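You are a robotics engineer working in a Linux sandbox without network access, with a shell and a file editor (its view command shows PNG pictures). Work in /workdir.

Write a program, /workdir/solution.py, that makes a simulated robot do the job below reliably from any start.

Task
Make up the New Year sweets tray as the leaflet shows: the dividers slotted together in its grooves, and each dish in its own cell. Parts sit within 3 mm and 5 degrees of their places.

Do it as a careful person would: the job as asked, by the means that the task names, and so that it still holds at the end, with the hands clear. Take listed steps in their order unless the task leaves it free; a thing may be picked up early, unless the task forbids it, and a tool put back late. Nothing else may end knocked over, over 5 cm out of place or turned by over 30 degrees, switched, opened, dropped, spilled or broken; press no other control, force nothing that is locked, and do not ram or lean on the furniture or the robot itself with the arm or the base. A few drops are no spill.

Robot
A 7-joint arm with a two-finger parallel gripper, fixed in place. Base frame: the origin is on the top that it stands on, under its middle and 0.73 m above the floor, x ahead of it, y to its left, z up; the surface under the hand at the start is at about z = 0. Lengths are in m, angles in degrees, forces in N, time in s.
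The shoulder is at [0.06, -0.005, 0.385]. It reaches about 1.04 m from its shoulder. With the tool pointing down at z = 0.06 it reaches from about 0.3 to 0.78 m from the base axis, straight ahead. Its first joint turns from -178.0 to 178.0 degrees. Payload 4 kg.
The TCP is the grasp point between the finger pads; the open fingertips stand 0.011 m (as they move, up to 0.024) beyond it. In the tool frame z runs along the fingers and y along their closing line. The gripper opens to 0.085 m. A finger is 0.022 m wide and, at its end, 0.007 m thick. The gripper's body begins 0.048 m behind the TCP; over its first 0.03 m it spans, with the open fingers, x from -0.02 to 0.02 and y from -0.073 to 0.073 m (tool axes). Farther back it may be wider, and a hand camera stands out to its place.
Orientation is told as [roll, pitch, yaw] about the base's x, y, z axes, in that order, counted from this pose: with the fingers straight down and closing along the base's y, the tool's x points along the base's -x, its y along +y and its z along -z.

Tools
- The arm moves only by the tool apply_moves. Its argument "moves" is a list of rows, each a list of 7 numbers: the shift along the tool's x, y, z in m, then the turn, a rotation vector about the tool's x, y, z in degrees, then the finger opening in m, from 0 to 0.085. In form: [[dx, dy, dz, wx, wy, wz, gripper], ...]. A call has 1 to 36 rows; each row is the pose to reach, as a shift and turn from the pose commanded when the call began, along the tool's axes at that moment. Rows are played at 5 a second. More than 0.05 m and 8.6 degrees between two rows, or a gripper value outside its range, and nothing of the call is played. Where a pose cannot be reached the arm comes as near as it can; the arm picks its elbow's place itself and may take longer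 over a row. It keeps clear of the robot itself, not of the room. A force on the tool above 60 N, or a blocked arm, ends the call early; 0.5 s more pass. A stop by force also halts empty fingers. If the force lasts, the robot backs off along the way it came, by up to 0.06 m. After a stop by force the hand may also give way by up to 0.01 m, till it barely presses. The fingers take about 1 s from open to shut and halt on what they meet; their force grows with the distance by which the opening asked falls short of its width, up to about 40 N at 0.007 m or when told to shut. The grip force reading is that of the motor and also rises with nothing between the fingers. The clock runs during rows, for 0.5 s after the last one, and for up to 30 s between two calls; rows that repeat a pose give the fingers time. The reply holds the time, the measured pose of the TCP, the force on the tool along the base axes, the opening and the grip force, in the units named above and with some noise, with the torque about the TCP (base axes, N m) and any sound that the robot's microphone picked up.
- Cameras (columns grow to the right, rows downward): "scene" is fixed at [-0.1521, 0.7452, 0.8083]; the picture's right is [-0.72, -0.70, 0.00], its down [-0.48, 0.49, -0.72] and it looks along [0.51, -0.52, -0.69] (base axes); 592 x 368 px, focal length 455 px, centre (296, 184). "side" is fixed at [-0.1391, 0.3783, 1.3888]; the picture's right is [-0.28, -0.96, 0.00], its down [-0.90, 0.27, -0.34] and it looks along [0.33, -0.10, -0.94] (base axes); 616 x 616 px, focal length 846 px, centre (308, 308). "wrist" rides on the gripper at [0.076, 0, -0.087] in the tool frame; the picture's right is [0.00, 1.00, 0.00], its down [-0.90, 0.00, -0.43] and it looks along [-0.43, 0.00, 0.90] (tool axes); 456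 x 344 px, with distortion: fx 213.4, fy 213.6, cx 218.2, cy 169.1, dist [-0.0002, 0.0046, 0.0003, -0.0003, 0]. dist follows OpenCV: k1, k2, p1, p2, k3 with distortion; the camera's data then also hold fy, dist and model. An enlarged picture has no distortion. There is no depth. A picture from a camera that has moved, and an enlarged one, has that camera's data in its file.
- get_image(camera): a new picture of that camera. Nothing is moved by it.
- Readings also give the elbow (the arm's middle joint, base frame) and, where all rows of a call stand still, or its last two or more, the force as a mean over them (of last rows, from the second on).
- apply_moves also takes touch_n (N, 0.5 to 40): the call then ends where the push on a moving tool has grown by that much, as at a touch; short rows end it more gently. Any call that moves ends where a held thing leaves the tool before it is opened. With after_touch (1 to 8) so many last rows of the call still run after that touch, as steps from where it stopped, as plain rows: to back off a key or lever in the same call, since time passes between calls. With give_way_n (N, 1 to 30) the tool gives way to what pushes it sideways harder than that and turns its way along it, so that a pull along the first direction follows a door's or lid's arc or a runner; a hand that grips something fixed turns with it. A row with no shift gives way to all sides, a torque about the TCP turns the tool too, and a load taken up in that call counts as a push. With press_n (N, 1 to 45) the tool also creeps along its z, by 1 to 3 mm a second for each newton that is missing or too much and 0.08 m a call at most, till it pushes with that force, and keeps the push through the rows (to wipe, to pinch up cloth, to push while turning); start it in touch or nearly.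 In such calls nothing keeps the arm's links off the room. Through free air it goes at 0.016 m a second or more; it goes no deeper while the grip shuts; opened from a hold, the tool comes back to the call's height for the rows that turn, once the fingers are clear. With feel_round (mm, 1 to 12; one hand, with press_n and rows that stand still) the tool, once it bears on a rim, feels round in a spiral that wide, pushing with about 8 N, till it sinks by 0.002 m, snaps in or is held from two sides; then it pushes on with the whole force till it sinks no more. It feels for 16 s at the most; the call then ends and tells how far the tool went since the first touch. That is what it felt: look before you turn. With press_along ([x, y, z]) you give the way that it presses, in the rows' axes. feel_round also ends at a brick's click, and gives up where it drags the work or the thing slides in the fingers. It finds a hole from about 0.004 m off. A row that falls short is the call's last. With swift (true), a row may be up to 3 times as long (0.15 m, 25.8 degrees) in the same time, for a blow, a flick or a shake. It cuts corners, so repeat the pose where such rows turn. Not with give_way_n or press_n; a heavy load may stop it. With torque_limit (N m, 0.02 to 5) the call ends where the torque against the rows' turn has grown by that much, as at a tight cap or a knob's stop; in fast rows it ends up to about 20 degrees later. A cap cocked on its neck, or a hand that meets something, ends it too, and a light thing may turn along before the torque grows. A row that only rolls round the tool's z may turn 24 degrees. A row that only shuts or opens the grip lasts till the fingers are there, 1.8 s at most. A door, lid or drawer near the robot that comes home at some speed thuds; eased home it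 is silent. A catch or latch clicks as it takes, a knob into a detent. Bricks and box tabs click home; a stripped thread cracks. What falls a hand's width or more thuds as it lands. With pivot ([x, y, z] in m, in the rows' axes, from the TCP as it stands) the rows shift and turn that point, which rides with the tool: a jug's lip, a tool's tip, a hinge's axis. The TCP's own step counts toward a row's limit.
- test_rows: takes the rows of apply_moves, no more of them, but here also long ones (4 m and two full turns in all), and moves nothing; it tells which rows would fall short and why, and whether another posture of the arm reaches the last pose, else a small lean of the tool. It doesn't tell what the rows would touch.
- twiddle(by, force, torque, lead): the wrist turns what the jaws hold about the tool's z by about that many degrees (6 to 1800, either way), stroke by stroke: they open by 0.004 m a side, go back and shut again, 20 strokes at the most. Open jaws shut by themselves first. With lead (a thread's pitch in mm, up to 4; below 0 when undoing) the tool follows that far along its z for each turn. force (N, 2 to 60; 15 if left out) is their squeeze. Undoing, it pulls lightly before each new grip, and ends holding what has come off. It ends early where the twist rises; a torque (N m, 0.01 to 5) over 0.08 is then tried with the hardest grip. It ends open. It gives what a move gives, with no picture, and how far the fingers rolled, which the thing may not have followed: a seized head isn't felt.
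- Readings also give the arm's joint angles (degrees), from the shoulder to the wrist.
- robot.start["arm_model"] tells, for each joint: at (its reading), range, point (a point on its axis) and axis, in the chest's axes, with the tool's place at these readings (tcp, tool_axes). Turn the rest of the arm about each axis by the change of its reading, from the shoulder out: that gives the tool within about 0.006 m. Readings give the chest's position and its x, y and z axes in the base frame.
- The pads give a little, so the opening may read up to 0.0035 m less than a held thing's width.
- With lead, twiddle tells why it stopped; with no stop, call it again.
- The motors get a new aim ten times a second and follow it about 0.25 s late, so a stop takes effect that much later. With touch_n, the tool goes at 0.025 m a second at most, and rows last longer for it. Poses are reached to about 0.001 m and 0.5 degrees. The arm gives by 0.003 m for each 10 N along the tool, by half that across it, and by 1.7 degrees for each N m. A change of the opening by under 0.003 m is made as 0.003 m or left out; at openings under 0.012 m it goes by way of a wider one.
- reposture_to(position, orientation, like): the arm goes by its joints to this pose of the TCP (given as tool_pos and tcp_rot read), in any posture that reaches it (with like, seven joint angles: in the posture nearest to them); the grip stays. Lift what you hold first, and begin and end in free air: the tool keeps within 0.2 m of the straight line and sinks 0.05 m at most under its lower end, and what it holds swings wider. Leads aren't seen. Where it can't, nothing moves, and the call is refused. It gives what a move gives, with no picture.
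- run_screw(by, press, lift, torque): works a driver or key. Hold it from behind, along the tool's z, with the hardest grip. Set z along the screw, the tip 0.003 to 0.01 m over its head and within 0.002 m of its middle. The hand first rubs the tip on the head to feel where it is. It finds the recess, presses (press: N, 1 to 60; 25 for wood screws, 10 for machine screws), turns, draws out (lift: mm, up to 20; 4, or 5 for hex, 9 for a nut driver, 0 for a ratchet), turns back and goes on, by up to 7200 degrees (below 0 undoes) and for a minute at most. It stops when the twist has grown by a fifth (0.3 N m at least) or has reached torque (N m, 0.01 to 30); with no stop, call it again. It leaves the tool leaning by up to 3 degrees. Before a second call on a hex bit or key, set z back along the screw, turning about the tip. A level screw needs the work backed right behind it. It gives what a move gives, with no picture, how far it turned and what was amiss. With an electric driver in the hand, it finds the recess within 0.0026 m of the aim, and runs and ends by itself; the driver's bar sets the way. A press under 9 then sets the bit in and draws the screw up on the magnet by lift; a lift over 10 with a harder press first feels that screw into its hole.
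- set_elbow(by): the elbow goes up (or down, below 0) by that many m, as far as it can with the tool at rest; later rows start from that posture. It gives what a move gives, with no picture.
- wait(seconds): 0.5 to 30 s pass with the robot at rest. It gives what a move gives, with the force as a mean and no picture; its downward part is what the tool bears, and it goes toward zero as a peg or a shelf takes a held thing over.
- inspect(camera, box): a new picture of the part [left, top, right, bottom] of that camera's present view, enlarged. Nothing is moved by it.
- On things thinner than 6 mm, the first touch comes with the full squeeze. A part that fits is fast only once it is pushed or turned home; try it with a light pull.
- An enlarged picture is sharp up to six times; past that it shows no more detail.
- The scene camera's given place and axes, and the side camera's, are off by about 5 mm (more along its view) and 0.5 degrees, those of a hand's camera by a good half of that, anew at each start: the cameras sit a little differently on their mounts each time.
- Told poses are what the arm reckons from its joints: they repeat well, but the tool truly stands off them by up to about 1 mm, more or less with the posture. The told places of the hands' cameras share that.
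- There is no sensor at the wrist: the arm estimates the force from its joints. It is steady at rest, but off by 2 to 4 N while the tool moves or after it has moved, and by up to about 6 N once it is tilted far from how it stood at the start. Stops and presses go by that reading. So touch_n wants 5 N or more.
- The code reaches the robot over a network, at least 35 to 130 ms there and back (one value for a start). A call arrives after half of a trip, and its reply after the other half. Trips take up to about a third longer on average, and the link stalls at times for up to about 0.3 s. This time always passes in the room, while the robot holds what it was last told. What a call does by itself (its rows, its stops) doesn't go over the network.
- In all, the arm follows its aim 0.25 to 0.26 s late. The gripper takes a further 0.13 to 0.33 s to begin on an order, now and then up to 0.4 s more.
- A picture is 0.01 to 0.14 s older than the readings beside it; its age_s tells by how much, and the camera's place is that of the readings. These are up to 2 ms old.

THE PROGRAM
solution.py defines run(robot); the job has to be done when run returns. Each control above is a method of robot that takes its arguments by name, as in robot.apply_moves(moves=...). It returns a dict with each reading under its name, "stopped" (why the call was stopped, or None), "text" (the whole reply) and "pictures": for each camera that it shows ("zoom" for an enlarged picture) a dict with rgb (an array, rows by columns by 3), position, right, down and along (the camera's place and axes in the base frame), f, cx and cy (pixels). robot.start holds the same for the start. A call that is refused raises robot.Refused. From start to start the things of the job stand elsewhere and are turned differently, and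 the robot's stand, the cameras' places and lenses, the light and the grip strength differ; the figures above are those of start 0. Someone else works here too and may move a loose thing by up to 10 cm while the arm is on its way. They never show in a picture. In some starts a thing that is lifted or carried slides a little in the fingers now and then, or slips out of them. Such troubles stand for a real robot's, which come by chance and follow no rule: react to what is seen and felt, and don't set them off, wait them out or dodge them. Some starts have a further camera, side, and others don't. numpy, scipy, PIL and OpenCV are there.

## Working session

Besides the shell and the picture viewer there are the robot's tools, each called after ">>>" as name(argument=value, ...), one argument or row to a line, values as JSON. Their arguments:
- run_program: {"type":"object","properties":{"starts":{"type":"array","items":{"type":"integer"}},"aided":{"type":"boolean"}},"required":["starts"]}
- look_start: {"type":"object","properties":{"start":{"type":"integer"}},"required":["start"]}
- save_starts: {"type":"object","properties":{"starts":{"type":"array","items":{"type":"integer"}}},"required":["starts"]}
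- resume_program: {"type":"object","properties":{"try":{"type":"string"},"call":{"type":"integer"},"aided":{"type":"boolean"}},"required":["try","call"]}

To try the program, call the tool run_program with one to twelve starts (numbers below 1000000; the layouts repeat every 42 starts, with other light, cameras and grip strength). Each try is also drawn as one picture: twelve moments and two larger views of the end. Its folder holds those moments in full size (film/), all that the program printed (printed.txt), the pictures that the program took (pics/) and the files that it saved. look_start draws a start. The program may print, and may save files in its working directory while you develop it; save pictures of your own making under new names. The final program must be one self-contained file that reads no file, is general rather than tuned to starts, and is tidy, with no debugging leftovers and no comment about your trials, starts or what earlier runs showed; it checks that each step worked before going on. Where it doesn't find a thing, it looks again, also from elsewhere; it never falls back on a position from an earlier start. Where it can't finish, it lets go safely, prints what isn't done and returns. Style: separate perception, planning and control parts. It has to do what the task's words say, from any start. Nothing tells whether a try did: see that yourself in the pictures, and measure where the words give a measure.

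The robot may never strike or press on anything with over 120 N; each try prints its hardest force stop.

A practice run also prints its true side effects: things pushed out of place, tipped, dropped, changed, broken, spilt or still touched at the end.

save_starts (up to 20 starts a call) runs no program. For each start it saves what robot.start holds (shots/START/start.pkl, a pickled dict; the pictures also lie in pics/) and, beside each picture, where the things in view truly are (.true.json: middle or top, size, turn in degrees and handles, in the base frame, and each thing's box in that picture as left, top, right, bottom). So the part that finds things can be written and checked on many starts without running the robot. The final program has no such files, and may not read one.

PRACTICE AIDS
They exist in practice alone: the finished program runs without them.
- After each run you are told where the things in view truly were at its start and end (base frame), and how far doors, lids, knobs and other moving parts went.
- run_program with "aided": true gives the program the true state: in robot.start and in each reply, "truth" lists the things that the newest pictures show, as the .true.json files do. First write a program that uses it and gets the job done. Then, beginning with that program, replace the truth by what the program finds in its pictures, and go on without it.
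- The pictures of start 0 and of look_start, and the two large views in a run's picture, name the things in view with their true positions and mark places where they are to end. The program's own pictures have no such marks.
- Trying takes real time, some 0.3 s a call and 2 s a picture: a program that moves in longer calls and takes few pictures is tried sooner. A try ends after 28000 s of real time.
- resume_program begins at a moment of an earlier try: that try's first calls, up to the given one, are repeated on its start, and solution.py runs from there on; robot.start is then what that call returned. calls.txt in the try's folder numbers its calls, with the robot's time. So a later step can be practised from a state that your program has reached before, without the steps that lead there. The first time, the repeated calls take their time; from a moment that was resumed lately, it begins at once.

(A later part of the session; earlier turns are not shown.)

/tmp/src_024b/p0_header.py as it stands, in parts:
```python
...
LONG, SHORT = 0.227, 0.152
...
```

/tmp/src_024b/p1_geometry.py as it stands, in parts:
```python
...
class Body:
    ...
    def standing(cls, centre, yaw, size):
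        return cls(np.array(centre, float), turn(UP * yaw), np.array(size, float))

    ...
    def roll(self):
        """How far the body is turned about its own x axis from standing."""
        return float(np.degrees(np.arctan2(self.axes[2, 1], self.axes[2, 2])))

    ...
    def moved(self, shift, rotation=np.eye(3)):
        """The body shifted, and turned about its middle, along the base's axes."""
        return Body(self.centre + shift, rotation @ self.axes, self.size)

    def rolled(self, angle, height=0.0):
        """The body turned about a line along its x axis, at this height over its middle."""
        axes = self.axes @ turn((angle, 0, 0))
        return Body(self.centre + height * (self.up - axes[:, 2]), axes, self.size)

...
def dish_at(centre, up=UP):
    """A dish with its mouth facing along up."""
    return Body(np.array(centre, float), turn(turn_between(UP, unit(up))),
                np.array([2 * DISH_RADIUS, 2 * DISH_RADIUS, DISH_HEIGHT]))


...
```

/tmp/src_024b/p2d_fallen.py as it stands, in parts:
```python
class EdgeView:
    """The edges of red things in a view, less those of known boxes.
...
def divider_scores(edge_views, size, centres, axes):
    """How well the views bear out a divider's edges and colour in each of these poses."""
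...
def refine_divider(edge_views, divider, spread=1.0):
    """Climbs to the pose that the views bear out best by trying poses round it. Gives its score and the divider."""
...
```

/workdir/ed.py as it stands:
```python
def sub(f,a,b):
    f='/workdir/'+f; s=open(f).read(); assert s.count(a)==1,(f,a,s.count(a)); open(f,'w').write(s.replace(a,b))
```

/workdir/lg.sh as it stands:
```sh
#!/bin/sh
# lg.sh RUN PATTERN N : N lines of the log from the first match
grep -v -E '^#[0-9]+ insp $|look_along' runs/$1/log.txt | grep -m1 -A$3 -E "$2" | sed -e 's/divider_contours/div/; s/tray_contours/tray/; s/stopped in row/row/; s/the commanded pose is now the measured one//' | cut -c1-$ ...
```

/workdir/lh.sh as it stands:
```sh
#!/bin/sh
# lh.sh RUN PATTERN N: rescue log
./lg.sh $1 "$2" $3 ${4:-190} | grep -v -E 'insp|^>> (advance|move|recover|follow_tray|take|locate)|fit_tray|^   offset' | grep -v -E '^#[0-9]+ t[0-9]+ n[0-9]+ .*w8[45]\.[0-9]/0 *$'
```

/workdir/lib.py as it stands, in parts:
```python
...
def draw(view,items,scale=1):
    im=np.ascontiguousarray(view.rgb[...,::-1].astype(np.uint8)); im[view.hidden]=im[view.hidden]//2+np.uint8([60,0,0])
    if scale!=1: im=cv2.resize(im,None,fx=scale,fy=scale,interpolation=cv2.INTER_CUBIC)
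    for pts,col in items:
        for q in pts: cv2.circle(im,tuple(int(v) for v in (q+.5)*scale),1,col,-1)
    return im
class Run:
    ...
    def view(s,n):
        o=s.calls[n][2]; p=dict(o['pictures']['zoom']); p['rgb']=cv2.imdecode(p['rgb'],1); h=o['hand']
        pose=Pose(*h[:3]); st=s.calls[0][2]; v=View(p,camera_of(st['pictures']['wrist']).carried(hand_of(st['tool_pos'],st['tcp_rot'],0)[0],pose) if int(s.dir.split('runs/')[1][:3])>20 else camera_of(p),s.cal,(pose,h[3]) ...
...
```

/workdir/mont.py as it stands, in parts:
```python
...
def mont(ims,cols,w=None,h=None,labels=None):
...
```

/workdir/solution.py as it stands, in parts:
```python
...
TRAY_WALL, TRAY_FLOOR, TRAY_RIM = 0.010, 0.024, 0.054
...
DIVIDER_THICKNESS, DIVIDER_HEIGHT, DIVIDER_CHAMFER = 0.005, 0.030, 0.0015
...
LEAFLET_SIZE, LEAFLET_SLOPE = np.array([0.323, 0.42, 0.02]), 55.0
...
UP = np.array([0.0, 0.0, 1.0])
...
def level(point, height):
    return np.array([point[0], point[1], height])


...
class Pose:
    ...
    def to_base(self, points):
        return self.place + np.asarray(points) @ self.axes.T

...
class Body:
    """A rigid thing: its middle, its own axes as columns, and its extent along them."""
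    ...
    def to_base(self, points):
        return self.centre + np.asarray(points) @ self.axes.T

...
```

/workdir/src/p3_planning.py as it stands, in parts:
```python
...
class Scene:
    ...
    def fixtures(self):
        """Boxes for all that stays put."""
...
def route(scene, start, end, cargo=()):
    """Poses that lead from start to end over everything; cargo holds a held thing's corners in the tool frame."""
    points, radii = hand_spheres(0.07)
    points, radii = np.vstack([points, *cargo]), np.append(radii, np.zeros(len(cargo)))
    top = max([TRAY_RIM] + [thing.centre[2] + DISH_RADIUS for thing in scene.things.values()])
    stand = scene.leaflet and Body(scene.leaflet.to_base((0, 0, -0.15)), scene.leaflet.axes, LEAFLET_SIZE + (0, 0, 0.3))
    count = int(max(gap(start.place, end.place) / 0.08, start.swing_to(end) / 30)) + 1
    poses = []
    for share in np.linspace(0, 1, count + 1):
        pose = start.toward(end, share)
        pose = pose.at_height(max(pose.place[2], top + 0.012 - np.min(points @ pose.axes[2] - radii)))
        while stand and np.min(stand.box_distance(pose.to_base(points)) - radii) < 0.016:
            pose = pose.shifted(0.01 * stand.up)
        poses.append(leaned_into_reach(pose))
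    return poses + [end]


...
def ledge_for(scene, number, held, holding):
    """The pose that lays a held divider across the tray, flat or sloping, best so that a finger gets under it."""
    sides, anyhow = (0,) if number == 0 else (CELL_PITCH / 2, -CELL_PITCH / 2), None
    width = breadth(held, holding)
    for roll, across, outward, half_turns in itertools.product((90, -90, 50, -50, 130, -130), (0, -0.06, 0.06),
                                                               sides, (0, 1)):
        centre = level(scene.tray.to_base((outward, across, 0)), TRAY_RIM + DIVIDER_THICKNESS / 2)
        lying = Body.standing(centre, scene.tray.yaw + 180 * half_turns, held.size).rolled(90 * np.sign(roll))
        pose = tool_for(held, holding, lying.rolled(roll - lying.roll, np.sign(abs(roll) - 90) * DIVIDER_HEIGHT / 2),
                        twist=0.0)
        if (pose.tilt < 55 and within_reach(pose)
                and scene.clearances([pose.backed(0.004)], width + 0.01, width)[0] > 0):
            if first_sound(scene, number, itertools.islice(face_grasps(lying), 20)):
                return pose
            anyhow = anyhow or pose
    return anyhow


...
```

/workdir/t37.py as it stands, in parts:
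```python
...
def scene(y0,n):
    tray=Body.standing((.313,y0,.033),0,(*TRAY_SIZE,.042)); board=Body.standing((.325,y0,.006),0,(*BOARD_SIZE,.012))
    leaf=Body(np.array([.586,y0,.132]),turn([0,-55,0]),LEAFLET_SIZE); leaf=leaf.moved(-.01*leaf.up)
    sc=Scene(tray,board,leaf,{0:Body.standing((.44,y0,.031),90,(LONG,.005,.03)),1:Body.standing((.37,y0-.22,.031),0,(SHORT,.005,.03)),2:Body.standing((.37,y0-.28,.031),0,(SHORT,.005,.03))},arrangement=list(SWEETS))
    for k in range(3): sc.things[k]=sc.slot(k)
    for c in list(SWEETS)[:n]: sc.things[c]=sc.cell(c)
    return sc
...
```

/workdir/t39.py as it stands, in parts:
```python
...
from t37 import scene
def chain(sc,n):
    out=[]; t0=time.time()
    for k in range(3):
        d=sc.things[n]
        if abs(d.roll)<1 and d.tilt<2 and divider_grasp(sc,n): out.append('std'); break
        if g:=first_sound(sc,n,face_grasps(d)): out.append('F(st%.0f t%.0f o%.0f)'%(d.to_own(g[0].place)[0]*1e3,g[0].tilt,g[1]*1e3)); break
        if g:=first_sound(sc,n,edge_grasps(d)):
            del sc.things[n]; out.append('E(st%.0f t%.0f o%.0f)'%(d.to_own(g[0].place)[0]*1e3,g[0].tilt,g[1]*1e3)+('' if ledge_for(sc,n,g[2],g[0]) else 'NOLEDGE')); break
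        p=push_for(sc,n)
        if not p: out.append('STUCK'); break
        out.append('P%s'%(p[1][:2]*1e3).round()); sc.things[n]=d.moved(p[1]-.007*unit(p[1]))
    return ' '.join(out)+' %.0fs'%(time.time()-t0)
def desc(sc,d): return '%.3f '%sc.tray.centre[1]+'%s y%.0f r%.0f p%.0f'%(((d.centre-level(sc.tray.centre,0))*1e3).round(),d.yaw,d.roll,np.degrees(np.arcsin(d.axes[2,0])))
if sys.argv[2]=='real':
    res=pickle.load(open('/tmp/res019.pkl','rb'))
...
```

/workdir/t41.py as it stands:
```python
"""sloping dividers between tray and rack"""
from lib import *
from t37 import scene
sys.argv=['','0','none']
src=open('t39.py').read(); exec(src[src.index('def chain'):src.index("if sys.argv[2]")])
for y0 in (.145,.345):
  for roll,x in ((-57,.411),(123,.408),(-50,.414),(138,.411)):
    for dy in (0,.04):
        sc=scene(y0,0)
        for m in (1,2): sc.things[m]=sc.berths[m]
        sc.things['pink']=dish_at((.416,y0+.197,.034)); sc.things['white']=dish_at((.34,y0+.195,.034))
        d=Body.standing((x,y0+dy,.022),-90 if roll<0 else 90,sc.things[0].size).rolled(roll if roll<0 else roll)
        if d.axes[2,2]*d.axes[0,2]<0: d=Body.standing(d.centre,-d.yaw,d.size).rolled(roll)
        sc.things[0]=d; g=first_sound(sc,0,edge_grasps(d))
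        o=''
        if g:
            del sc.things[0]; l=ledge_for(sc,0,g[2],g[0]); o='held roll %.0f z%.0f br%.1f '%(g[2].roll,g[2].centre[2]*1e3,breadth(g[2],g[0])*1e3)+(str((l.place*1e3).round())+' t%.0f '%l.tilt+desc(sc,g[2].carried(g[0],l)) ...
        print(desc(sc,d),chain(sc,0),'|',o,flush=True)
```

```bash
cd /workdir && python3 - <<'E'
from ed import sub
sub('src/p3_planning.py','''    for roll, across, outward, half_turns in itertools.product((90, -90, 50, -50, 130, -130), (0, -0.06, 0.06),
                                                               sides, (0, 1)):
        centre = level(scene.tray.to_base((outward, across, 0)), TRAY_RIM + DIVIDER_THICKNESS / 2)
''','''    for roll, along, across, side, half_turns in itertools.product(
            (90, -90, 50, -50, 130, -130), (0, 0.02, -0.02), (0, -0.06, 0.06), sides, (0, 1)):
        centre = level(scene.tray.to_base((side + along, across, 0)), TRAY_RIM + DIVIDER_THICKNESS / 2)
''')
sub('src/p3_planning.py','''    stand = scene.leaflet and Body(scene.leaflet.to_base((0, 0, -0.15)), scene.leaflet.axes, LEAFLET_SIZE + (0, 0, 0.3))
''','''    stand = scene.leaflet and Body(scene.leaflet.to_base(-0.15 * UP), scene.leaflet.axes, LEAFLET_SIZE + 0.3 * UP)
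''')
E
python3 t41.py 0 | head -6;  cat src/p*.py dev.py x_slip.py > solution.py; echo "SEED=3; KINDS=(False,); SHARE=.9; STOP=True" >> solution.py; python3 -m py_compile solution.py
```

```text
0.145 [98.  0. 22.] y-90 r-57 p0 P[  0. -67.] E(st89 t0 o42) 10s | 
0.145 [98. 40. 22.] y-90 r-57 p0 E(st-106 t0 o42) 1s | held roll -0 z29 br5.0 [420. 147.  71.] t50 0.145 [ 0. -4. 66.] y180 r50 p0
0.145 [95.  0. 22.] y-90 r123 p0 P[  0. -67.] E(st89 t0 o42) 3s | 
0.145 [95. 40. 22.] y-90 r123 p0 E(st-106 t0 o42) 0s | held roll 180 z29 br5.0 [420. 143.  71.] t50 0.145 [ 0.  4. 66.] y-180 r130 p-0
0.145 [101.   0.  22.] y-90 r-50 p0 P[  0. -67.] E(st89 t0 o37) 10s | 
0.145 [101.  40.  22.] y-90 r-50 p0 E(st-106 t0 o37) 1s | held roll -0 z27 br5.0 [420. 148.  71.] t50 0.145 [ 0. -4. 66.] y-180 r50 p0Traceback (most recent call last):
  File "/workdir/t41.py", line 18, in <module>
    print(desc(sc,d),chain(sc,0),'|',o,flush=True)
    ~~~~~^^^^^^^^^^^^^^^^^^^^^^^^^^^^^^^^^^^^^^^^^
BrokenPipeError: [Errno 32] Broken pipe
Exception ignored on flushing sys.stdout:
BrokenPipeError: [Errno 32] Broken pipe
```

>>> run_program(
  starts=[1,3,10,5,6,8,11,12],
  aided=true,
)

```text
start 1: the program ran to its end; ended at 683 s after 327 calls; force stops 0; side effects: none; picture: runs/026_start1/film.png
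truly, at the start (base frame, m): long divider middle [0.44, 0.245, 0.031], turned -90.0 degrees; short divider middle [0.37, 0.025, 0.031], turned 0.0 degrees; short divider middle [0.37, -0.035, 0.031], turned 0.0 degrees; yellow sweets dish middle [0.314, 0.658, 0.034], turned 40.0 degrees; green sweets dish middle [0.346, -0.093, 0.034], turned -95.0 degrees; white sweets dish middle [0.34, 0.44, 0.034], turned -90.0 degrees; blue sweets dish middle [0.429, 0.65, 0.034], turned -167.0 degrees; pink sweets dish middle [0.43, 0.44, 0.034], turned -90.0 degrees; purple sweets dish middle [0.34, 0.53, 0.034], turned -90.0 degrees; sweets tray leaflet middle [0.591, 0.254, 0.133], turned -90.0 degrees
truly, at the end (base frame, m): long divider middle [0.313, 0.245, 0.039], turned -90.0 degrees; short divider middle [0.313, 0.282, 0.039], turned 0.0 degrees; short divider middle [0.313, 0.207, 0.039], turned 0.0 degrees; yellow sweets dish middle [0.314, 0.658, 0.034], turned 40.0 degrees; green sweets dish middle [0.346, -0.093, 0.034], turned -95.0 degrees; white sweets dish middle [0.34, 0.44, 0.034], turned -90.0 degrees; blue sweets dish middle [0.429, 0.65, 0.034], turned -167.0 degrees; pink sweets dish middle [0.43, 0.44, 0.034], turned -90.0 degrees; purple sweets dish middle [0.34, 0.53, 0.034], turned -90.0 degrees; lacquer sweets tray middle [0.313, 0.245, 0.033], turned -90.0 degrees; sweets board middle [0.325, 0.245, 0.013], turned -90.0 degrees; sweets tray leaflet middle [0.591, 0.254, 0.133], turned -90.0 degrees
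truly, parts that move: herb spinner crank turns from 0 (shut) to 360 (open) degrees: -0 at the start, -0 to -0 on the way, -0 at the end
Stopped: stop after dividers. Not done: the yellow dish, the green dish, the white dish, the blue dish, the pink dish, the purple dish.

start 3: the program ran to its end; ended at 630 s after 305 calls; force stops 0; side effects: none; picture: runs/026_start3/film.png
truly, at the start (base frame, m): long divider middle [0.44, 0.245, 0.031], turned -90.0 degrees; short divider middle [0.37, 0.025, 0.031], turned 0.0 degrees; short divider middle [0.37, -0.035, 0.031], turned 0.0 degrees; yellow sweets dish middle [0.43, 0.53, 0.034], turned -90.0 degrees; green sweets dish middle [0.357, -0.095, 0.034], turned -54.0 degrees; white sweets dish middle [0.34, 0.44, 0.034], turned -90.0 degrees; blue sweets dish middle [0.347, 0.65, 0.034], turned 80.0 degrees; pink sweets dish middle [0.416, 0.442, 0.034], turned 93.0 degrees; purple sweets dish middle [0.324, 0.547, 0.034], turned 6.0 degrees; sweets tray leaflet middle [0.593, 0.228, 0.133], turned -90.0 degrees; lacquer sweets tray middle [0.313, 0.245, 0.033], turned -90.0 degrees; sweets board middle [0.325, 0.245, 0.013], turned -90.0 degrees
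truly, at the end (base frame, m): long divider middle [0.313, 0.245, 0.039], turned -90.0 degrees; short divider middle [0.313, 0.283, 0.039], turned -180.0 degrees; short divider middle [0.313, 0.208, 0.039], turned -180.0 degrees; yellow sweets dish middle [0.43, 0.53, 0.034], turned -90.0 degrees; green sweets dish middle [0.357, -0.095, 0.034], turned -54.0 degrees; white sweets dish middle [0.34, 0.44, 0.034], turned -90.0 degrees; blue sweets dish middle [0.347, 0.65, 0.034], turned 80.0 degrees; pink sweets dish middle [0.44, 0.46, 0.034], turned 95.0 degrees; purple sweets dish middle [0.324, 0.547, 0.034], turned 6.0 degrees; lacquer sweets tray middle [0.313, 0.245, 0.033], turned -90.0 degrees; sweets board middle [0.325, 0.245, 0.013], turned -90.0 degrees; sweets tray leaflet middle [0.593, 0.228, 0.133], turned -90.0 degrees
Stopped: stop after dividers. Not done: the yellow dish, the green dish, the white dish, the blue dish, the pink dish, the purple dish.

start 10: the program ran to its end; ended at 388 s after 187 calls; force stops 0; side effects: none; picture: runs/026_start10/film.png
truly, at the start (base frame, m): long divider middle [0.44, 0.245, 0.031], turned -90.0 degrees; short divider middle [0.37, 0.025, 0.031], turned 0.0 degrees; short divider middle [0.37, -0.035, 0.031], turned 0.0 degrees; yellow sweets dish middle [0.43, 0.53, 0.034], turned -90.0 degrees; green sweets dish middle [0.44, -0.157, 0.034], turned -174.0 degrees; white sweets dish middle [0.34, 0.44, 0.034], turned -90.0 degrees; blue sweets dish middle [0.361, 0.626, 0.034], turned -82.0 degrees; pink sweets dish middle [0.43, 0.44, 0.034], turned -90.0 degrees; purple sweets dish middle [0.34, 0.53, 0.034], turned -90.0 degrees; lacquer sweets tray middle [0.313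, 0.245, 0.033], turned -90.0 degrees; sweets board middle [0.325, 0.245, 0.013], turned -90.0 degrees; sweets tray leaflet middle [0.59, 0.245, 0.133], turned -90.0 degrees
truly, at the end (base frame, m): long divider middle [0.403, 0.256, 0.027], turned -90.0 degrees; short divider middle [0.37, 0.025, 0.031], turned 0.0 degrees; short divider middle [0.37, -0.035, 0.031], turned 0.0 degrees; yellow sweets dish middle [0.43, 0.53, 0.034], turned -90.0 degrees; green sweets dish middle [0.44, -0.157, 0.034], turned -174.0 degrees; white sweets dish middle [0.34, 0.44, 0.034], turned -90.0 degrees; blue sweets dish middle [0.361, 0.626, 0.034], turned -82.0 degrees; pink sweets dish middle [0.43, 0.44, 0.034], turned -90.0 degrees; purple sweets dish middle [0.34, 0.53, 0.034], turned -90.0 degrees; lacquer sweets tray middle [0.313, 0.245, 0.033], turned -90.0 degrees; sweets board middle [0.325, 0.245, 0.013], turned -90.0 degrees; sweets tray leaflet middle [0.59, 0.245, 0.133], turned -90.0 degrees
truly, parts that move: herb spinner crank turns from 0 (shut) to 360 (open) degrees: -0 at the start, -0 to -0 on the way, -0 at the end
Stopped: the fingers didn't get hold of it. Not done: the long divider, the left short divider, the right short divider, the yellow dish, the green dish, the white dish, the blue dish, the pink dish, the purple dish.

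start 5: the program ran to its end; ended at 504 s after 239 calls; force stops 0; side effects: none; picture: runs/026_start5/film.png
truly, at the start (base frame, m): long divider middle [0.44, 0.145, 0.031], turned -90.0 degrees; short divider middle [0.37, -0.075, 0.031], turned 0.0 degrees; short divider middle [0.37, -0.135, 0.031], turned 0.0 degrees; yellow sweets dish middle [0.449, 0.517, 0.034], turned 25.0 degrees; green sweets dish middle [0.319, -0.195, 0.034], turned -167.0 degrees; white sweets dish middle [0.304, 0.333, 0.034], turned -153.0 degrees; blue sweets dish middle [0.35, 0.456, 0.034], turned 25.0 degrees; pink sweets dish middle [0.43, 0.34, 0.034], turned -90.0 degrees; purple sweets dish middle [0.34, 0.627, 0.027], turned -2.0 degrees; sweets tray leaflet middle [0.59, 0.145, 0.133], turned -90.0 degrees; lacquer sweets tray middle [0.313, 0.145, 0.033], turned -90.0 degrees; sweets board middle [0.325, 0.145, 0.013], turned -90.0 degrees
truly, at the end (base frame, m): long divider middle [0.313, 0.145, 0.039], turned -90.0 degrees; short divider middle [0.313, 0.182, 0.039], turned 0.0 degrees; short divider middle [0.313, 0.107, 0.039], turned -180.0 degrees; yellow sweets dish middle [0.449, 0.517, 0.034], turned 25.0 degrees; green sweets dish middle [0.319, -0.195, 0.034], turned -167.0 degrees; white sweets dish middle [0.304, 0.333, 0.034], turned -153.0 degrees; blue sweets dish middle [0.35, 0.456, 0.034], turned 25.0 degrees; pink sweets dish middle [0.43, 0.34, 0.034], turned -90.0 degrees; purple sweets dish middle [0.34, 0.627, 0.027], turned -2.0 degrees; lacquer sweets tray middle [0.313, 0.145, 0.033], turned -90.0 degrees; sweets board middle [0.325, 0.145, 0.013], turned -90.0 degrees; sweets tray leaflet middle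 [0.59, 0.145, 0.133], turned -90.0 degrees
truly, parts that move: herb spinner crank turns from 0 (shut) to 360 (open) degrees: -0 at the start, -0 to -0 on the way, -0 at the end
Stopped: stop after dividers. Not done: the yellow dish, the green dish, the white dish, the blue dish, the pink dish, the purple dish.

start 6: the program ran to its end; ended at 513 s after 265 calls; force stops 0; side effects: none; picture: runs/026_start6/film.png
truly, at the start (base frame, m): long divider middle [0.44, 0.345, 0.031], turned -90.0 degrees; short divider middle [0.37, 0.125, 0.031], turned 0.0 degrees; short divider middle [0.37, 0.065, 0.031], turned 0.0 degrees; yellow sweets dish middle [0.309, 0.76, 0.034], turned -29.0 degrees; green sweets dish middle [0.45, -0.021, 0.034], turned -69.0 degrees; white sweets dish middle [0.355, 0.517, 0.034], turned 85.0 degrees; blue sweets dish middle [0.448, 0.771, 0.034], turned 51.0 degrees; pink sweets dish middle [0.43, 0.54, 0.034], turned -90.0 degrees; purple sweets dish middle [0.411, 0.626, 0.034], turned -121.0 degrees; sweets tray leaflet middle [0.59, 0.345, 0.133], turned -90.0 degrees
truly, at the end (base frame, m): long divider middle [0.313, 0.345, 0.039], turned 90.0 degrees; short divider middle [0.313, 0.382, 0.039], turned 0.0 degrees; short divider middle [0.314, 0.307, 0.039], turned 0.0 degrees; yellow sweets dish middle [0.309, 0.76, 0.034], turned -29.0 degrees; green sweets dish middle [0.45, -0.021, 0.034], turned -69.0 degrees; white sweets dish middle [0.355, 0.517, 0.034], turned 85.0 degrees; blue sweets dish middle [0.448, 0.771, 0.034], turned 51.0 degrees; pink sweets dish middle [0.43, 0.54, 0.034], turned -90.0 degrees; purple sweets dish middle [0.411, 0.626, 0.034], turned -121.0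 degrees; lacquer sweets tray middle [0.313, 0.345, 0.033], turned -90.0 degrees; sweets board middle [0.325, 0.345, 0.013], turned -90.0 degrees; sweets tray leaflet middle [0.59, 0.345, 0.133], turned -90.0 degrees
Stopped: stop after dividers. Not done: the yellow dish, the green dish, the white dish, the blue dish, the pink dish, the purple dish.

start 8: the program ran to its end; ended at 551 s after 268 calls; force stops 0; side effects: none; picture: runs/026_start8/film.png
truly, at the start (base frame, m): long divider middle [0.44, 0.245, 0.031], turned -90.0 degrees; short divider middle [0.37, 0.025, 0.031], turned 0.0 degrees; short divider middle [0.37, -0.035, 0.031], turned 0.0 degrees; yellow sweets dish middle [0.43, 0.53, 0.034], turned -90.0 degrees; green sweets dish middle [0.416, -0.207, 0.028], turned -73.0 degrees; white sweets dish middle [0.34, 0.44, 0.034], turned -90.0 degrees; blue sweets dish middle [0.377, 0.673, 0.034], turned -147.0 degrees; pink sweets dish middle [0.43, 0.44, 0.034], turned -90.0 degrees; purple sweets dish middle [0.34, 0.53, 0.034], turned -90.0 degrees; sweets tray leaflet middle [0.59, 0.245, 0.133], turned -90.0 degrees; lacquer sweets tray middle [0.313, 0.245, 0.033], turned -90.0 degrees; sweets board middle [0.325, 0.245, 0.013], turned -90.0 degrees
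truly, at the end (base frame, m): long divider middle [0.313, 0.245, 0.039], turned 90.0 degrees; short divider middle [0.313, 0.283, 0.039], turned 0.0 degrees; short divider middle [0.313, 0.208, 0.039], turned 180.0 degrees; yellow sweets dish middle [0.43, 0.53, 0.034], turned -90.0 degrees; green sweets dish middle [0.416, -0.207, 0.028], turned -73.0 degrees; white sweets dish middle [0.34, 0.44, 0.034], turned -90.0 degrees; blue sweets dish middle [0.377, 0.673, 0.034], turned -147.0 degrees; pink sweets dish middle [0.43, 0.44, 0.034], turned -90.0 degrees; purple sweets dish middle [0.34, 0.53, 0.034], turned -90.0 degrees; lacquer sweets tray middle [0.313, 0.245, 0.033], turned -90.0 degrees; sweets board middle [0.325, 0.245, 0.013], turned -90.0 degrees; sweets tray leaflet middle [0.59, 0.245, 0.133], turned -90.0 degrees
truly, parts that move: herb spinner crank turns from 0 (shut) to 360 (open) degrees: -0 at the start, -0 to -0 on the way, -0 at the end
Stopped: stop after dividers. Not done: the yellow dish, the green dish, the white dish, the blue dish, the pink dish, the purple dish.

start 11: the program ran to its end; ended at 615 s after 293 calls; force stops 0; side effects: none; picture: runs/026_start11/film.png
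truly, at the start (base frame, m): long divider middle [0.44, 0.195, 0.031], turned -90.0 degrees; short divider middle [0.37, -0.025, 0.031], turned 0.0 degrees; short divider middle [0.37, -0.085, 0.031], turned 0.0 degrees; yellow sweets dish middle [0.448, 0.469, 0.034], turned -90.0 degrees; green sweets dish middle [0.382, -0.211, 0.034], turned 71.0 degrees; white sweets dish middle [0.319, 0.409, 0.034], turned 1.0 degrees; blue sweets dish middle [0.413, 0.645, 0.028], turned -85.0 degrees; pink sweets dish middle [0.42, 0.374, 0.034], turned -77.0 degrees; purple sweets dish middle [0.315, 0.555, 0.034], turned 84.0 degrees; lacquer sweets tray middle [0.313, 0.195, 0.033], turned -90.0 degrees; sweets board middle [0.325, 0.195, 0.013], turned -90.0 degrees; sweets tray leaflet middle [0.59, 0.195, 0.133], turned -90.0 degrees
truly, at the end (base frame, m): long divider middle [0.313, 0.195, 0.039], turned -90.0 degrees; short divider middle [0.314, 0.233, 0.039], turned 0.0 degrees; short divider middle [0.313, 0.158, 0.039], turned 180.0 degrees; yellow sweets dish middle [0.448, 0.469, 0.034], turned -90.0 degrees; green sweets dish middle [0.382, -0.211, 0.034], turned 71.0 degrees; white sweets dish middle [0.319, 0.409, 0.034], turned 1.0 degrees; blue sweets dish middle [0.413, 0.645, 0.028], turned -85.0 degrees; pink sweets dish middle [0.42, 0.374, 0.034], turned -77.0 degrees; purple sweets dish middle [0.315, 0.555, 0.034], turned 84.0 degrees; lacquer sweets tray middle [0.313, 0.195, 0.033], turned -90.0 degrees; sweets board middle [0.325, 0.195, 0.013], turned -90.0 degrees; sweets tray leaflet middle [0.59, 0.195, 0.133], turned -90.0 degrees
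Stopped: stop after dividers. Not done: the yellow dish, the green dish, the white dish, the blue dish, the pink dish, the purple dish.

start 12: the program ran to its end; ended at 344 s after 184 calls; force stops 0; side effects: none; picture: runs/026_start12/film.png
truly, at the start (base frame, m): long divider middle [0.44, 0.295, 0.031], turned -90.0 degrees; short divider middle [0.37, 0.075, 0.031], turned 0.0 degrees; short divider middle [0.37, 0.015, 0.031], turned 0.0 degrees; yellow sweets dish middle [0.322, 0.672, 0.034], turned -112.0 degrees; green sweets dish middle [0.43, -0.06, 0.034], turned -76.0 degrees; white sweets dish middle [0.304, 0.477, 0.034], turned -167.0 degrees; blue sweets dish middle [0.431, 0.586, 0.034], turned -80.0 degrees; pink sweets dish middle [0.39, 0.489, 0.034], turned 156.0 degrees; purple sweets dish middle [0.441, 0.661, 0.034], turned -180.0 degrees; sweets tray leaflet middle [0.59, 0.295, 0.133], turned -90.0 degrees; lacquer sweets tray middle [0.313, 0.295, 0.033], turned -90.0 degrees; sweets board middle [0.325, 0.295, 0.013], turned -90.0 degrees
truly, at the end (base frame, m): long divider middle [0.313, 0.295, 0.039], turned -90.0 degrees; short divider middle [0.313, 0.333, 0.039], turned -180.0 degrees; short divider middle [0.314, 0.257, 0.039], turned 0.0 degrees; yellow sweets dish middle [0.322, 0.672, 0.034], turned -112.0 degrees; green sweets dish middle [0.43, -0.06, 0.034], turned -76.0 degrees; white sweets dish middle [0.304, 0.477, 0.034], turned -167.0 degrees; blue sweets dish middle [0.431, 0.586, 0.034], turned -80.0 degrees; pink sweets dish middle [0.39, 0.489, 0.034], turned 156.0 degrees; purple sweets dish middle [0.441, 0.661, 0.034], turned -180.0 degrees; lacquer sweets tray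 middle [0.313, 0.295, 0.033], turned -90.0 degrees; sweets board middle [0.325, 0.295, 0.013], turned -90.0 degrees; sweets tray leaflet middle [0.59, 0.295, 0.133], turned -90.0 degrees
Stopped: stop after dividers. Not done: the yellow dish, the green dish, the white dish, the blue dish, the pink dish, the purple dish.
```

```bash
cd /workdir && cat > ev3.py <<'E'
"""compact rescue sequence per run"""
import sys,glob,re
S={'search_divider':'?','stand_in_rack':'RACK','lay_across_tray':'LEDGE','push':'PUSH','put_back':'back','pick':'pick'}
for d in sorted(glob.glob(f'runs/{sys.argv[1]}*'),key=lambda d:int(d.split('start')[1])):
    out=[]
    for l in open(d+'/log.txt'):
        m=re.match(r'>> (\w+) ?(.*)',l)
        if m and m[1]=='place': out.append('| '+m[2]+':')
        elif m and m[1] in S and m[1]!='search_divider': out.append(S[m[1]])
        m=re.match(r'   spot_fallen_divider s([\d.]+) (None|\[.*?\]).*?(true y\S+ t(\d+))? ?(roll(\S+))?$',l)
        if m: out.append('(%s r%s/%s)'%(m[1][1:],m[6],m[4]) if m[2]!='None' else '(none)')
        if l.startswith('DROP'): out.append('DROP')
        if l.startswith('!!') and 'slipped' not in l and 'stop after' not in l: out.append('!'+l[15:32].strip())
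        if 'held thing left' in l: out.append('SLIP')
        if 'Error' in l: out.append(l)
    print(d[5:],' '.join(out)[:int(sys.argv[2]) if len(sys.argv)>2 else 500])
E
python3 ev3.py 026; ./lh.sh 026_start10 DROP 175 | grep -E 'spot|>>|!!|long' | cut -c1-150
```

```text
026_start1 | 0: pick DROP (.47 r-53/55) PUSH (.41 r-60/60) LEDGE (.57 r90/90) RACK pick | 1: pick DROP (.48 r90/88) RACK !fingers didn't ge (.47 r78/76) LEDGE (.53 r-90/90) RACK !fingers didn't ge (.52 r-90/90) RACK pick | 2: pick DROP (.53 r90/90) LEDGE (.56 r90/90) RACK pick
026_start3 | 0: pick DROP (.37 r-123/123) PUSH (.38 r-121/120) LEDGE (.49 r90/90) RACK pick | 1: pick DROP (.62 r-90/90) LEDGE (.51 r-90/90) RACK pick | 2: pick DROP (.45 r-90/90) LEDGE (.52 r90/90) RACK pick
026_start5 | 0: pick DROP (.41 r-123/122) PUSH (.42 r-121/120) LEDGE (.54 r-90/90) RACK pick | 1: pick | 2: pick DROP (.59 r90/90) LEDGE (.53 r-90/90) RACK pick
026_start6 | 0: pick DROP (.58 r-90/88) RACK !fingers didn't ge (.53 r-90/90) LEDGE (.61 r90/90) RACK pick | 1: pick DROP (.55 r90/90) RACK pick | 2: pick DROP (.43 r-0/0) pick
026_start8 | 0: pick DROP (.36 r-58/59) PUSH (.36 r-61/61) LEDGE (.52 r-90/90) RACK pick | 1: pick DROP (.45 r0/0) pick | 2: pick DROP (.52 r-90/90) LEDGE (.52 r-90/90) RACK pick
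026_start10 | 0: pick DROP (none) (none) (none) (none) !long divider wasn (none) (.21 r-0/22) PUSH !e is no room to t (.21 r-39/22) RACK !fingers didn't ge (none) (none) (none) (none) !long divider wasn (none) (none) (.21 r46/22) RACK !fingers didn't ge
026_start11 | 0: pick DROP (.45 r53/57) PUSH (.43 r-61/60) LEDGE (.59 r90/90) RACK pick SLIP (.29 r-0/0) pick | 1: pick DROP (.37 r-0/0) pick | 2: pick DROP (.51 r90/90) LEDGE (.55 r-90/90) RACK pick
026_start12 | 0: pick DROP (.45 r-0/0) pick | 1: pick DROP (.52 r-90/90) RACK pick | 2: pick
!! SETBACK it slipped out of the fingers
>> search_divider 0
   spot_fallen_divider s0.18 None
   spot_fallen_divider s0.20 None
   spot_fallen_divider s0.16 None
   spot_fallen_divider s0.15 None
!! SETBACK the long divider wasn't found
>> search_divider 0
   spot_fallen_divider s0.19 None
   spot_fallen_divider s0.21 [398.9 255.7 18.1] y90.73 t4.0@-89 err[-4.1 -0.3 -8.9] true y-90 t22 roll-0
>> push 0
!! SETBACK there is no room to take it
>> search_divider 0
   spot_fallen_divider s0.21 [236.5 255.6 14.3] y-69.74 t46.6@51 err[-166.5 -0.4 -12.7] true y-90 t22 roll-39
>> stand_in_rack 0
!! SETBACK the fingers didn't get hold of it
>> search_divider 0
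   spot_fallen_divider s0.18 None
   spot_fallen_divider s0.17 None
   spot_fallen_divider s0.16 None
   spot_fallen_divider s0.16 None
!! SETBACK the long divider wasn't found
>> search_divider 0
   spot_fallen_divider s0.19 None
```

```bash
cd /workdir && grep -n -A12 -m1 '>> search_divider' runs/026_start10/log.txt | cut -c1-120; cat mont.py; cat t23.py
```

```text
91:>> search_divider 0
92-#50 t116 n19 [411.5 256.7 188.8] [0.0,-0.1,-12.1] F[0,-2,0] w85.2/0  
93-#51 insp  
94-#52 t119 n15 [411.6 256.5 188.6] [0.1,-0.2,-96.7] F[-1,-1,-1] w85.2/0  
95-#53 insp  
96-#54 t124 n19 [411.3 256.4 188.4] [0.0,-0.3,173.1] F[0,0,0] w85.2/0  
97-#55 insp  
98-#56 t127 n15 [411.7 256.3 189.0] [0.1,0.1,88.2] F[0,-3,-2] w85.2/0  
99-#57 insp  
100->> follow_tray
101-   fit fit_tray tray_contours share 0.89 d[0.1 0.1 0.0] [313.1 245.1 33.0] y0.06 t0.0@0 err[0.1 0.1 0.0] true y-90 t
102-   spot_fallen_divider s0.18 None
103-#58 t131 n0 [411.9 256.7 189.2] [0.1,0.1,88.2] F[0,-2,-2] w85.2/0  
import cv2,numpy as np,sys
def mont(ims,cols,w=None,h=None,labels=None):
    w=w or max(i.shape[1] for i in ims); h=h or max(i.shape[0] for i in ims)
    rows=(len(ims)+cols-1)//cols
    M=np.zeros((rows*h,cols*w,3),np.uint8)
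    for k,i in enumerate(ims):
        s=min(w/i.shape[1],h/i.shape[0])
        if abs(s-1)>1e-3: i=cv2.resize(i,None,fx=s,fy=s,interpolation=cv2.INTER_AREA if s<1 else cv2.INTER_CUBIC)
        i=i[:h,:w].copy()
        if labels: cv2.putText(i,str(labels[k]),(4,16),0,0.55,(0,255,255),2)
        M[k//cols*h:k//cols*h+i.shape[0],k%cols*w:k%cols*w+i.shape[1]]=i
    return M
if __name__=='__main__':
    out,cols,w,h=sys.argv[1],*map(int,sys.argv[2:5])
    fs=sys.argv[5:]
    cv2.imwrite(out,mont([cv2.imread(f) for f in fs],cols,w,h,[f.replace('shots/','').replace('pics/','')[-24:-4] for f in fs]))
from lib import *
import lib
lib.SCORES=[]
def box_lines(v,b,im,col,s=1):
    p=((v.project(b.corners())+.5)*s*16).astype(int)
    for a,c in itertools.combinations(range(8),2):
        if a^c in(1,2,4): cv2.line(im,p[a]-8,p[c]-8,col if not(a&1 and c&1) else (0,255,255),1,cv2.LINE_AA,4)
if __name__=='__main__':
  ims=[];lab=[];prev=None;res={}
  for r,number,last,ns,sc,T in drops(sys.argv[1]):
    if r.name!=prev: extra={}; prev=r.name
    views=[r.view(n) for n in ns]; t0=time.time()
    known=sc.fixtures()[2:]+[b for k,b in {**sc.things,**extra}.items() if k not in SWEETS and k!=number]
    d=spot_fallen_divider(views,last.size[0],level(last.centre,.03),known)
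    if d is None: print(r.name,number,'NONE',lib.SCORES[-1]); d=last
    extra[number]=d; res[r.name,number]=(d.centre,d.axes,d.size)
    t=min(T,key=lambda t:np.linalg.norm(d.centre-t['centre']))
    print(r.name,number,'s%.2f'%lib.SCORES[-1],'err',(d.centre-t['centre'])*1e3,'yaw %.0f/%.0f tilt %.0f/%.0f'%(wrapped(d.yaw,t['yaw'],180),t['yaw'],d.tilt,t['tilt']),'top@%.0f'%bearing(d.up),'%.1fs'%(time.time()-t0))
    v=views[1]; p=v.project(d.centre).astype(int); im=draw(v,[]); box_lines(v,d,im,(255,255,0))
    im=cv2.copyMakeBorder(im,130,130,130,130,0)[p[1]:p[1]+260,p[0]:p[0]+260]
    ims.append(im); lab.append(f'{r.name[9:]}/{number}')
  cv2.imwrite('v/a.png',mont(ims,6,labels=lab)); pickle.dump(res,open('/tmp/res%s.pkl'%sys.argv[1],'wb'))
```

```bash
cd /workdir && cat > t42.py <<'E'
from lib import *
from t23 import box_lines
r=Run('026_start10'); d=Body.standing((.403,.256,.027),90,(LONG,.005,.03)).rolled(-22)
ims=[]
for n in (51,53,55,57):
    v=r.view(n); im=draw(v,[]); ims.append(im)
    if n==57: print(d.up)
cv2.imwrite('v/a.png',mont(ims,2))
E
python3 t42.py
```

```text
[-0.37  0.    0.93]
```

View /workdir/v/a.png

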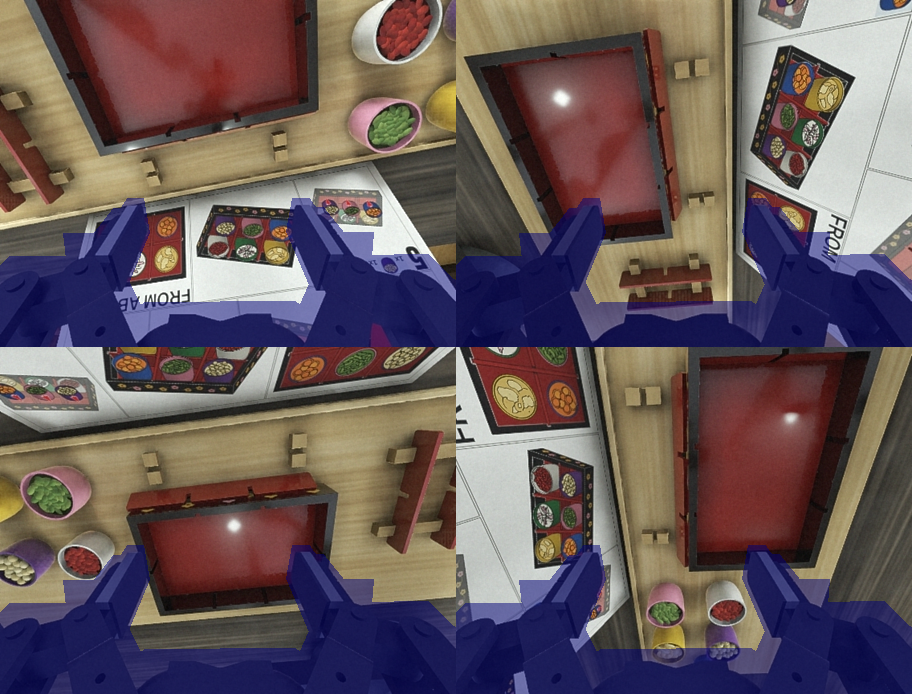

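```bash
cd /workdir && cat > t42.py <<'E'
from lib import *
from t37 import scene
src=open('t39.py').read(); exec(src[src.index('def chain'):src.index("if sys.argv[2]")])
r=Run('026_start10'); d=Body.standing((.403,.256,.027),90,(LONG,.005,.03)).rolled(-22)
for dy in (0,.011,-.011,.02):
  for y0 in (.145,.245):
    sc=scene(y0,0)
    for m in (1,2): sc.things[m]=sc.berths[m]
    sc.things['pink']=dish_at((.43,y0+.195,.034)); sc.things['white']=dish_at((.34,y0+.195,.034))
    sc.things[0]=d.moved((0,y0+dy-.256,0)); print(desc(sc,sc.things[0]),chain(sc,0))
sc=scene(.245,0); known=sc.fixtures()+[sc.berths[1],sc.berths[2]]
views=[r.view(n) for n in (51,53,55,57)]
ev=[EdgeView(v,known) for v in views]
print([divider_scores([e],d.size,d.centre[None],d.axes[None]) for e in ev])
s,b=refine_divider(ev,d); print(s,b.centre*1e3,b.roll)
E
python3 t42.py 0
```

```text
0.145 [90.  0. 27.] y90 r-22 p0 P[ 0. 47.] F(st106 t22 o19) 3s
0.245 [90.  0. 27.] y90 r-22 p0 P[ 0. 47.] F(st106 t22 o19) 3s
0.145 [90. 11. 27.] y90 r-22 p0 P[ 0. 27.] F(st106 t0 o41) 2s
0.245 [90. 11. 27.] y90 r-22 p0 P[ 0. 27.] F(st106 t0 o41) 2s
0.145 [ 90. -11.  27.] y90 r-22 p0 P[ -0. -27.] F(st-106 t0 o41) 2s
0.245 [ 90. -11.  27.] y90 r-22 p0 P[ -0. -27.] F(st-106 t0 o41) 2s
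0.145 [90. 20. 27.] y90 r-22 p0 P[ 0. 27.] F(st107 t22 o19) 1s
0.245 [90. 20. 27.] y90 r-22 p0 P[ 0. 27.] F(st106 t22 o19) 1s
[array([0.01]), array([0.07]), array([0.21]), array([0.11])]
0.11177082368571808 [402.81 255.81  26.11] -20.082426502712483
```

```bash
cd /workdir; cp -r src /tmp/src_026; cat src/p*.py dev.py x_slip.py > solution.py; echo "SEED=2; KINDS=(True,); SHARE=.85" >> solution.py; python3 -m py_compile solution.py; cat ev2.py
```

```text
"""per drop: what was seen, what happened"""
import sys,glob,re
for d in sorted(glob.glob(f'runs/{sys.argv[1]}*'),key=lambda d:int(d.split('start')[1])):
    L=open(d+'/log.txt').read().split('\n'); out=[]; on=False; name=None; tr={}
    for l in L:
        for m in re.finditer(r'(\w+)(\[-?\d+,-?\d+,-?\d+\])y(-?\d+)(t\d+)?',l): tr[m[1]]=m[2]+(m[4] or '')
        m=re.match(r'DROP (\w+)',l)
        if m: name=m[1]; on=True; out.append([name,None]); continue
        if l.startswith('>> place') or l.startswith('>> check_all'): on=False
        if not on: continue
        o=out[-1]; key={'0':'long','1':'short','2':'short'}.get(name,name[:5])
        m=re.match(r'   spot (\w+) (c[\d.]+)? ?(.*)',l)
        if m and m[1]==name:
            if o[1] is None: o[1]=tr.get(key)
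            e=re.search(r't([\d.]+)@.*err\[(.*)\] true y\S+ t(\d+)',m[3])
            o.append('-' if not m[2] else f"{m[2][2:]}" + (f"/{max(abs(float(x)) for x in e[2].split()):.0f}mm/{float(e[1]):.0f}v{e[3]}" if e else ''))
        m=re.match(r'>> (survey|let_go|stand_in_rack|lay_across_tray|push|search_\w+|put_back|nudge)',l)
        if m: o.append(m[1][:5].upper())
        if l.startswith('!!') and len(o)>2: o.append('"'+l[11:28]+'"')
    print(d[5:])
    for o in out: print('   ',' '.join(map(str,o))[:int(sys.argv[2]) if len(sys.argv)>2 else 300])
```

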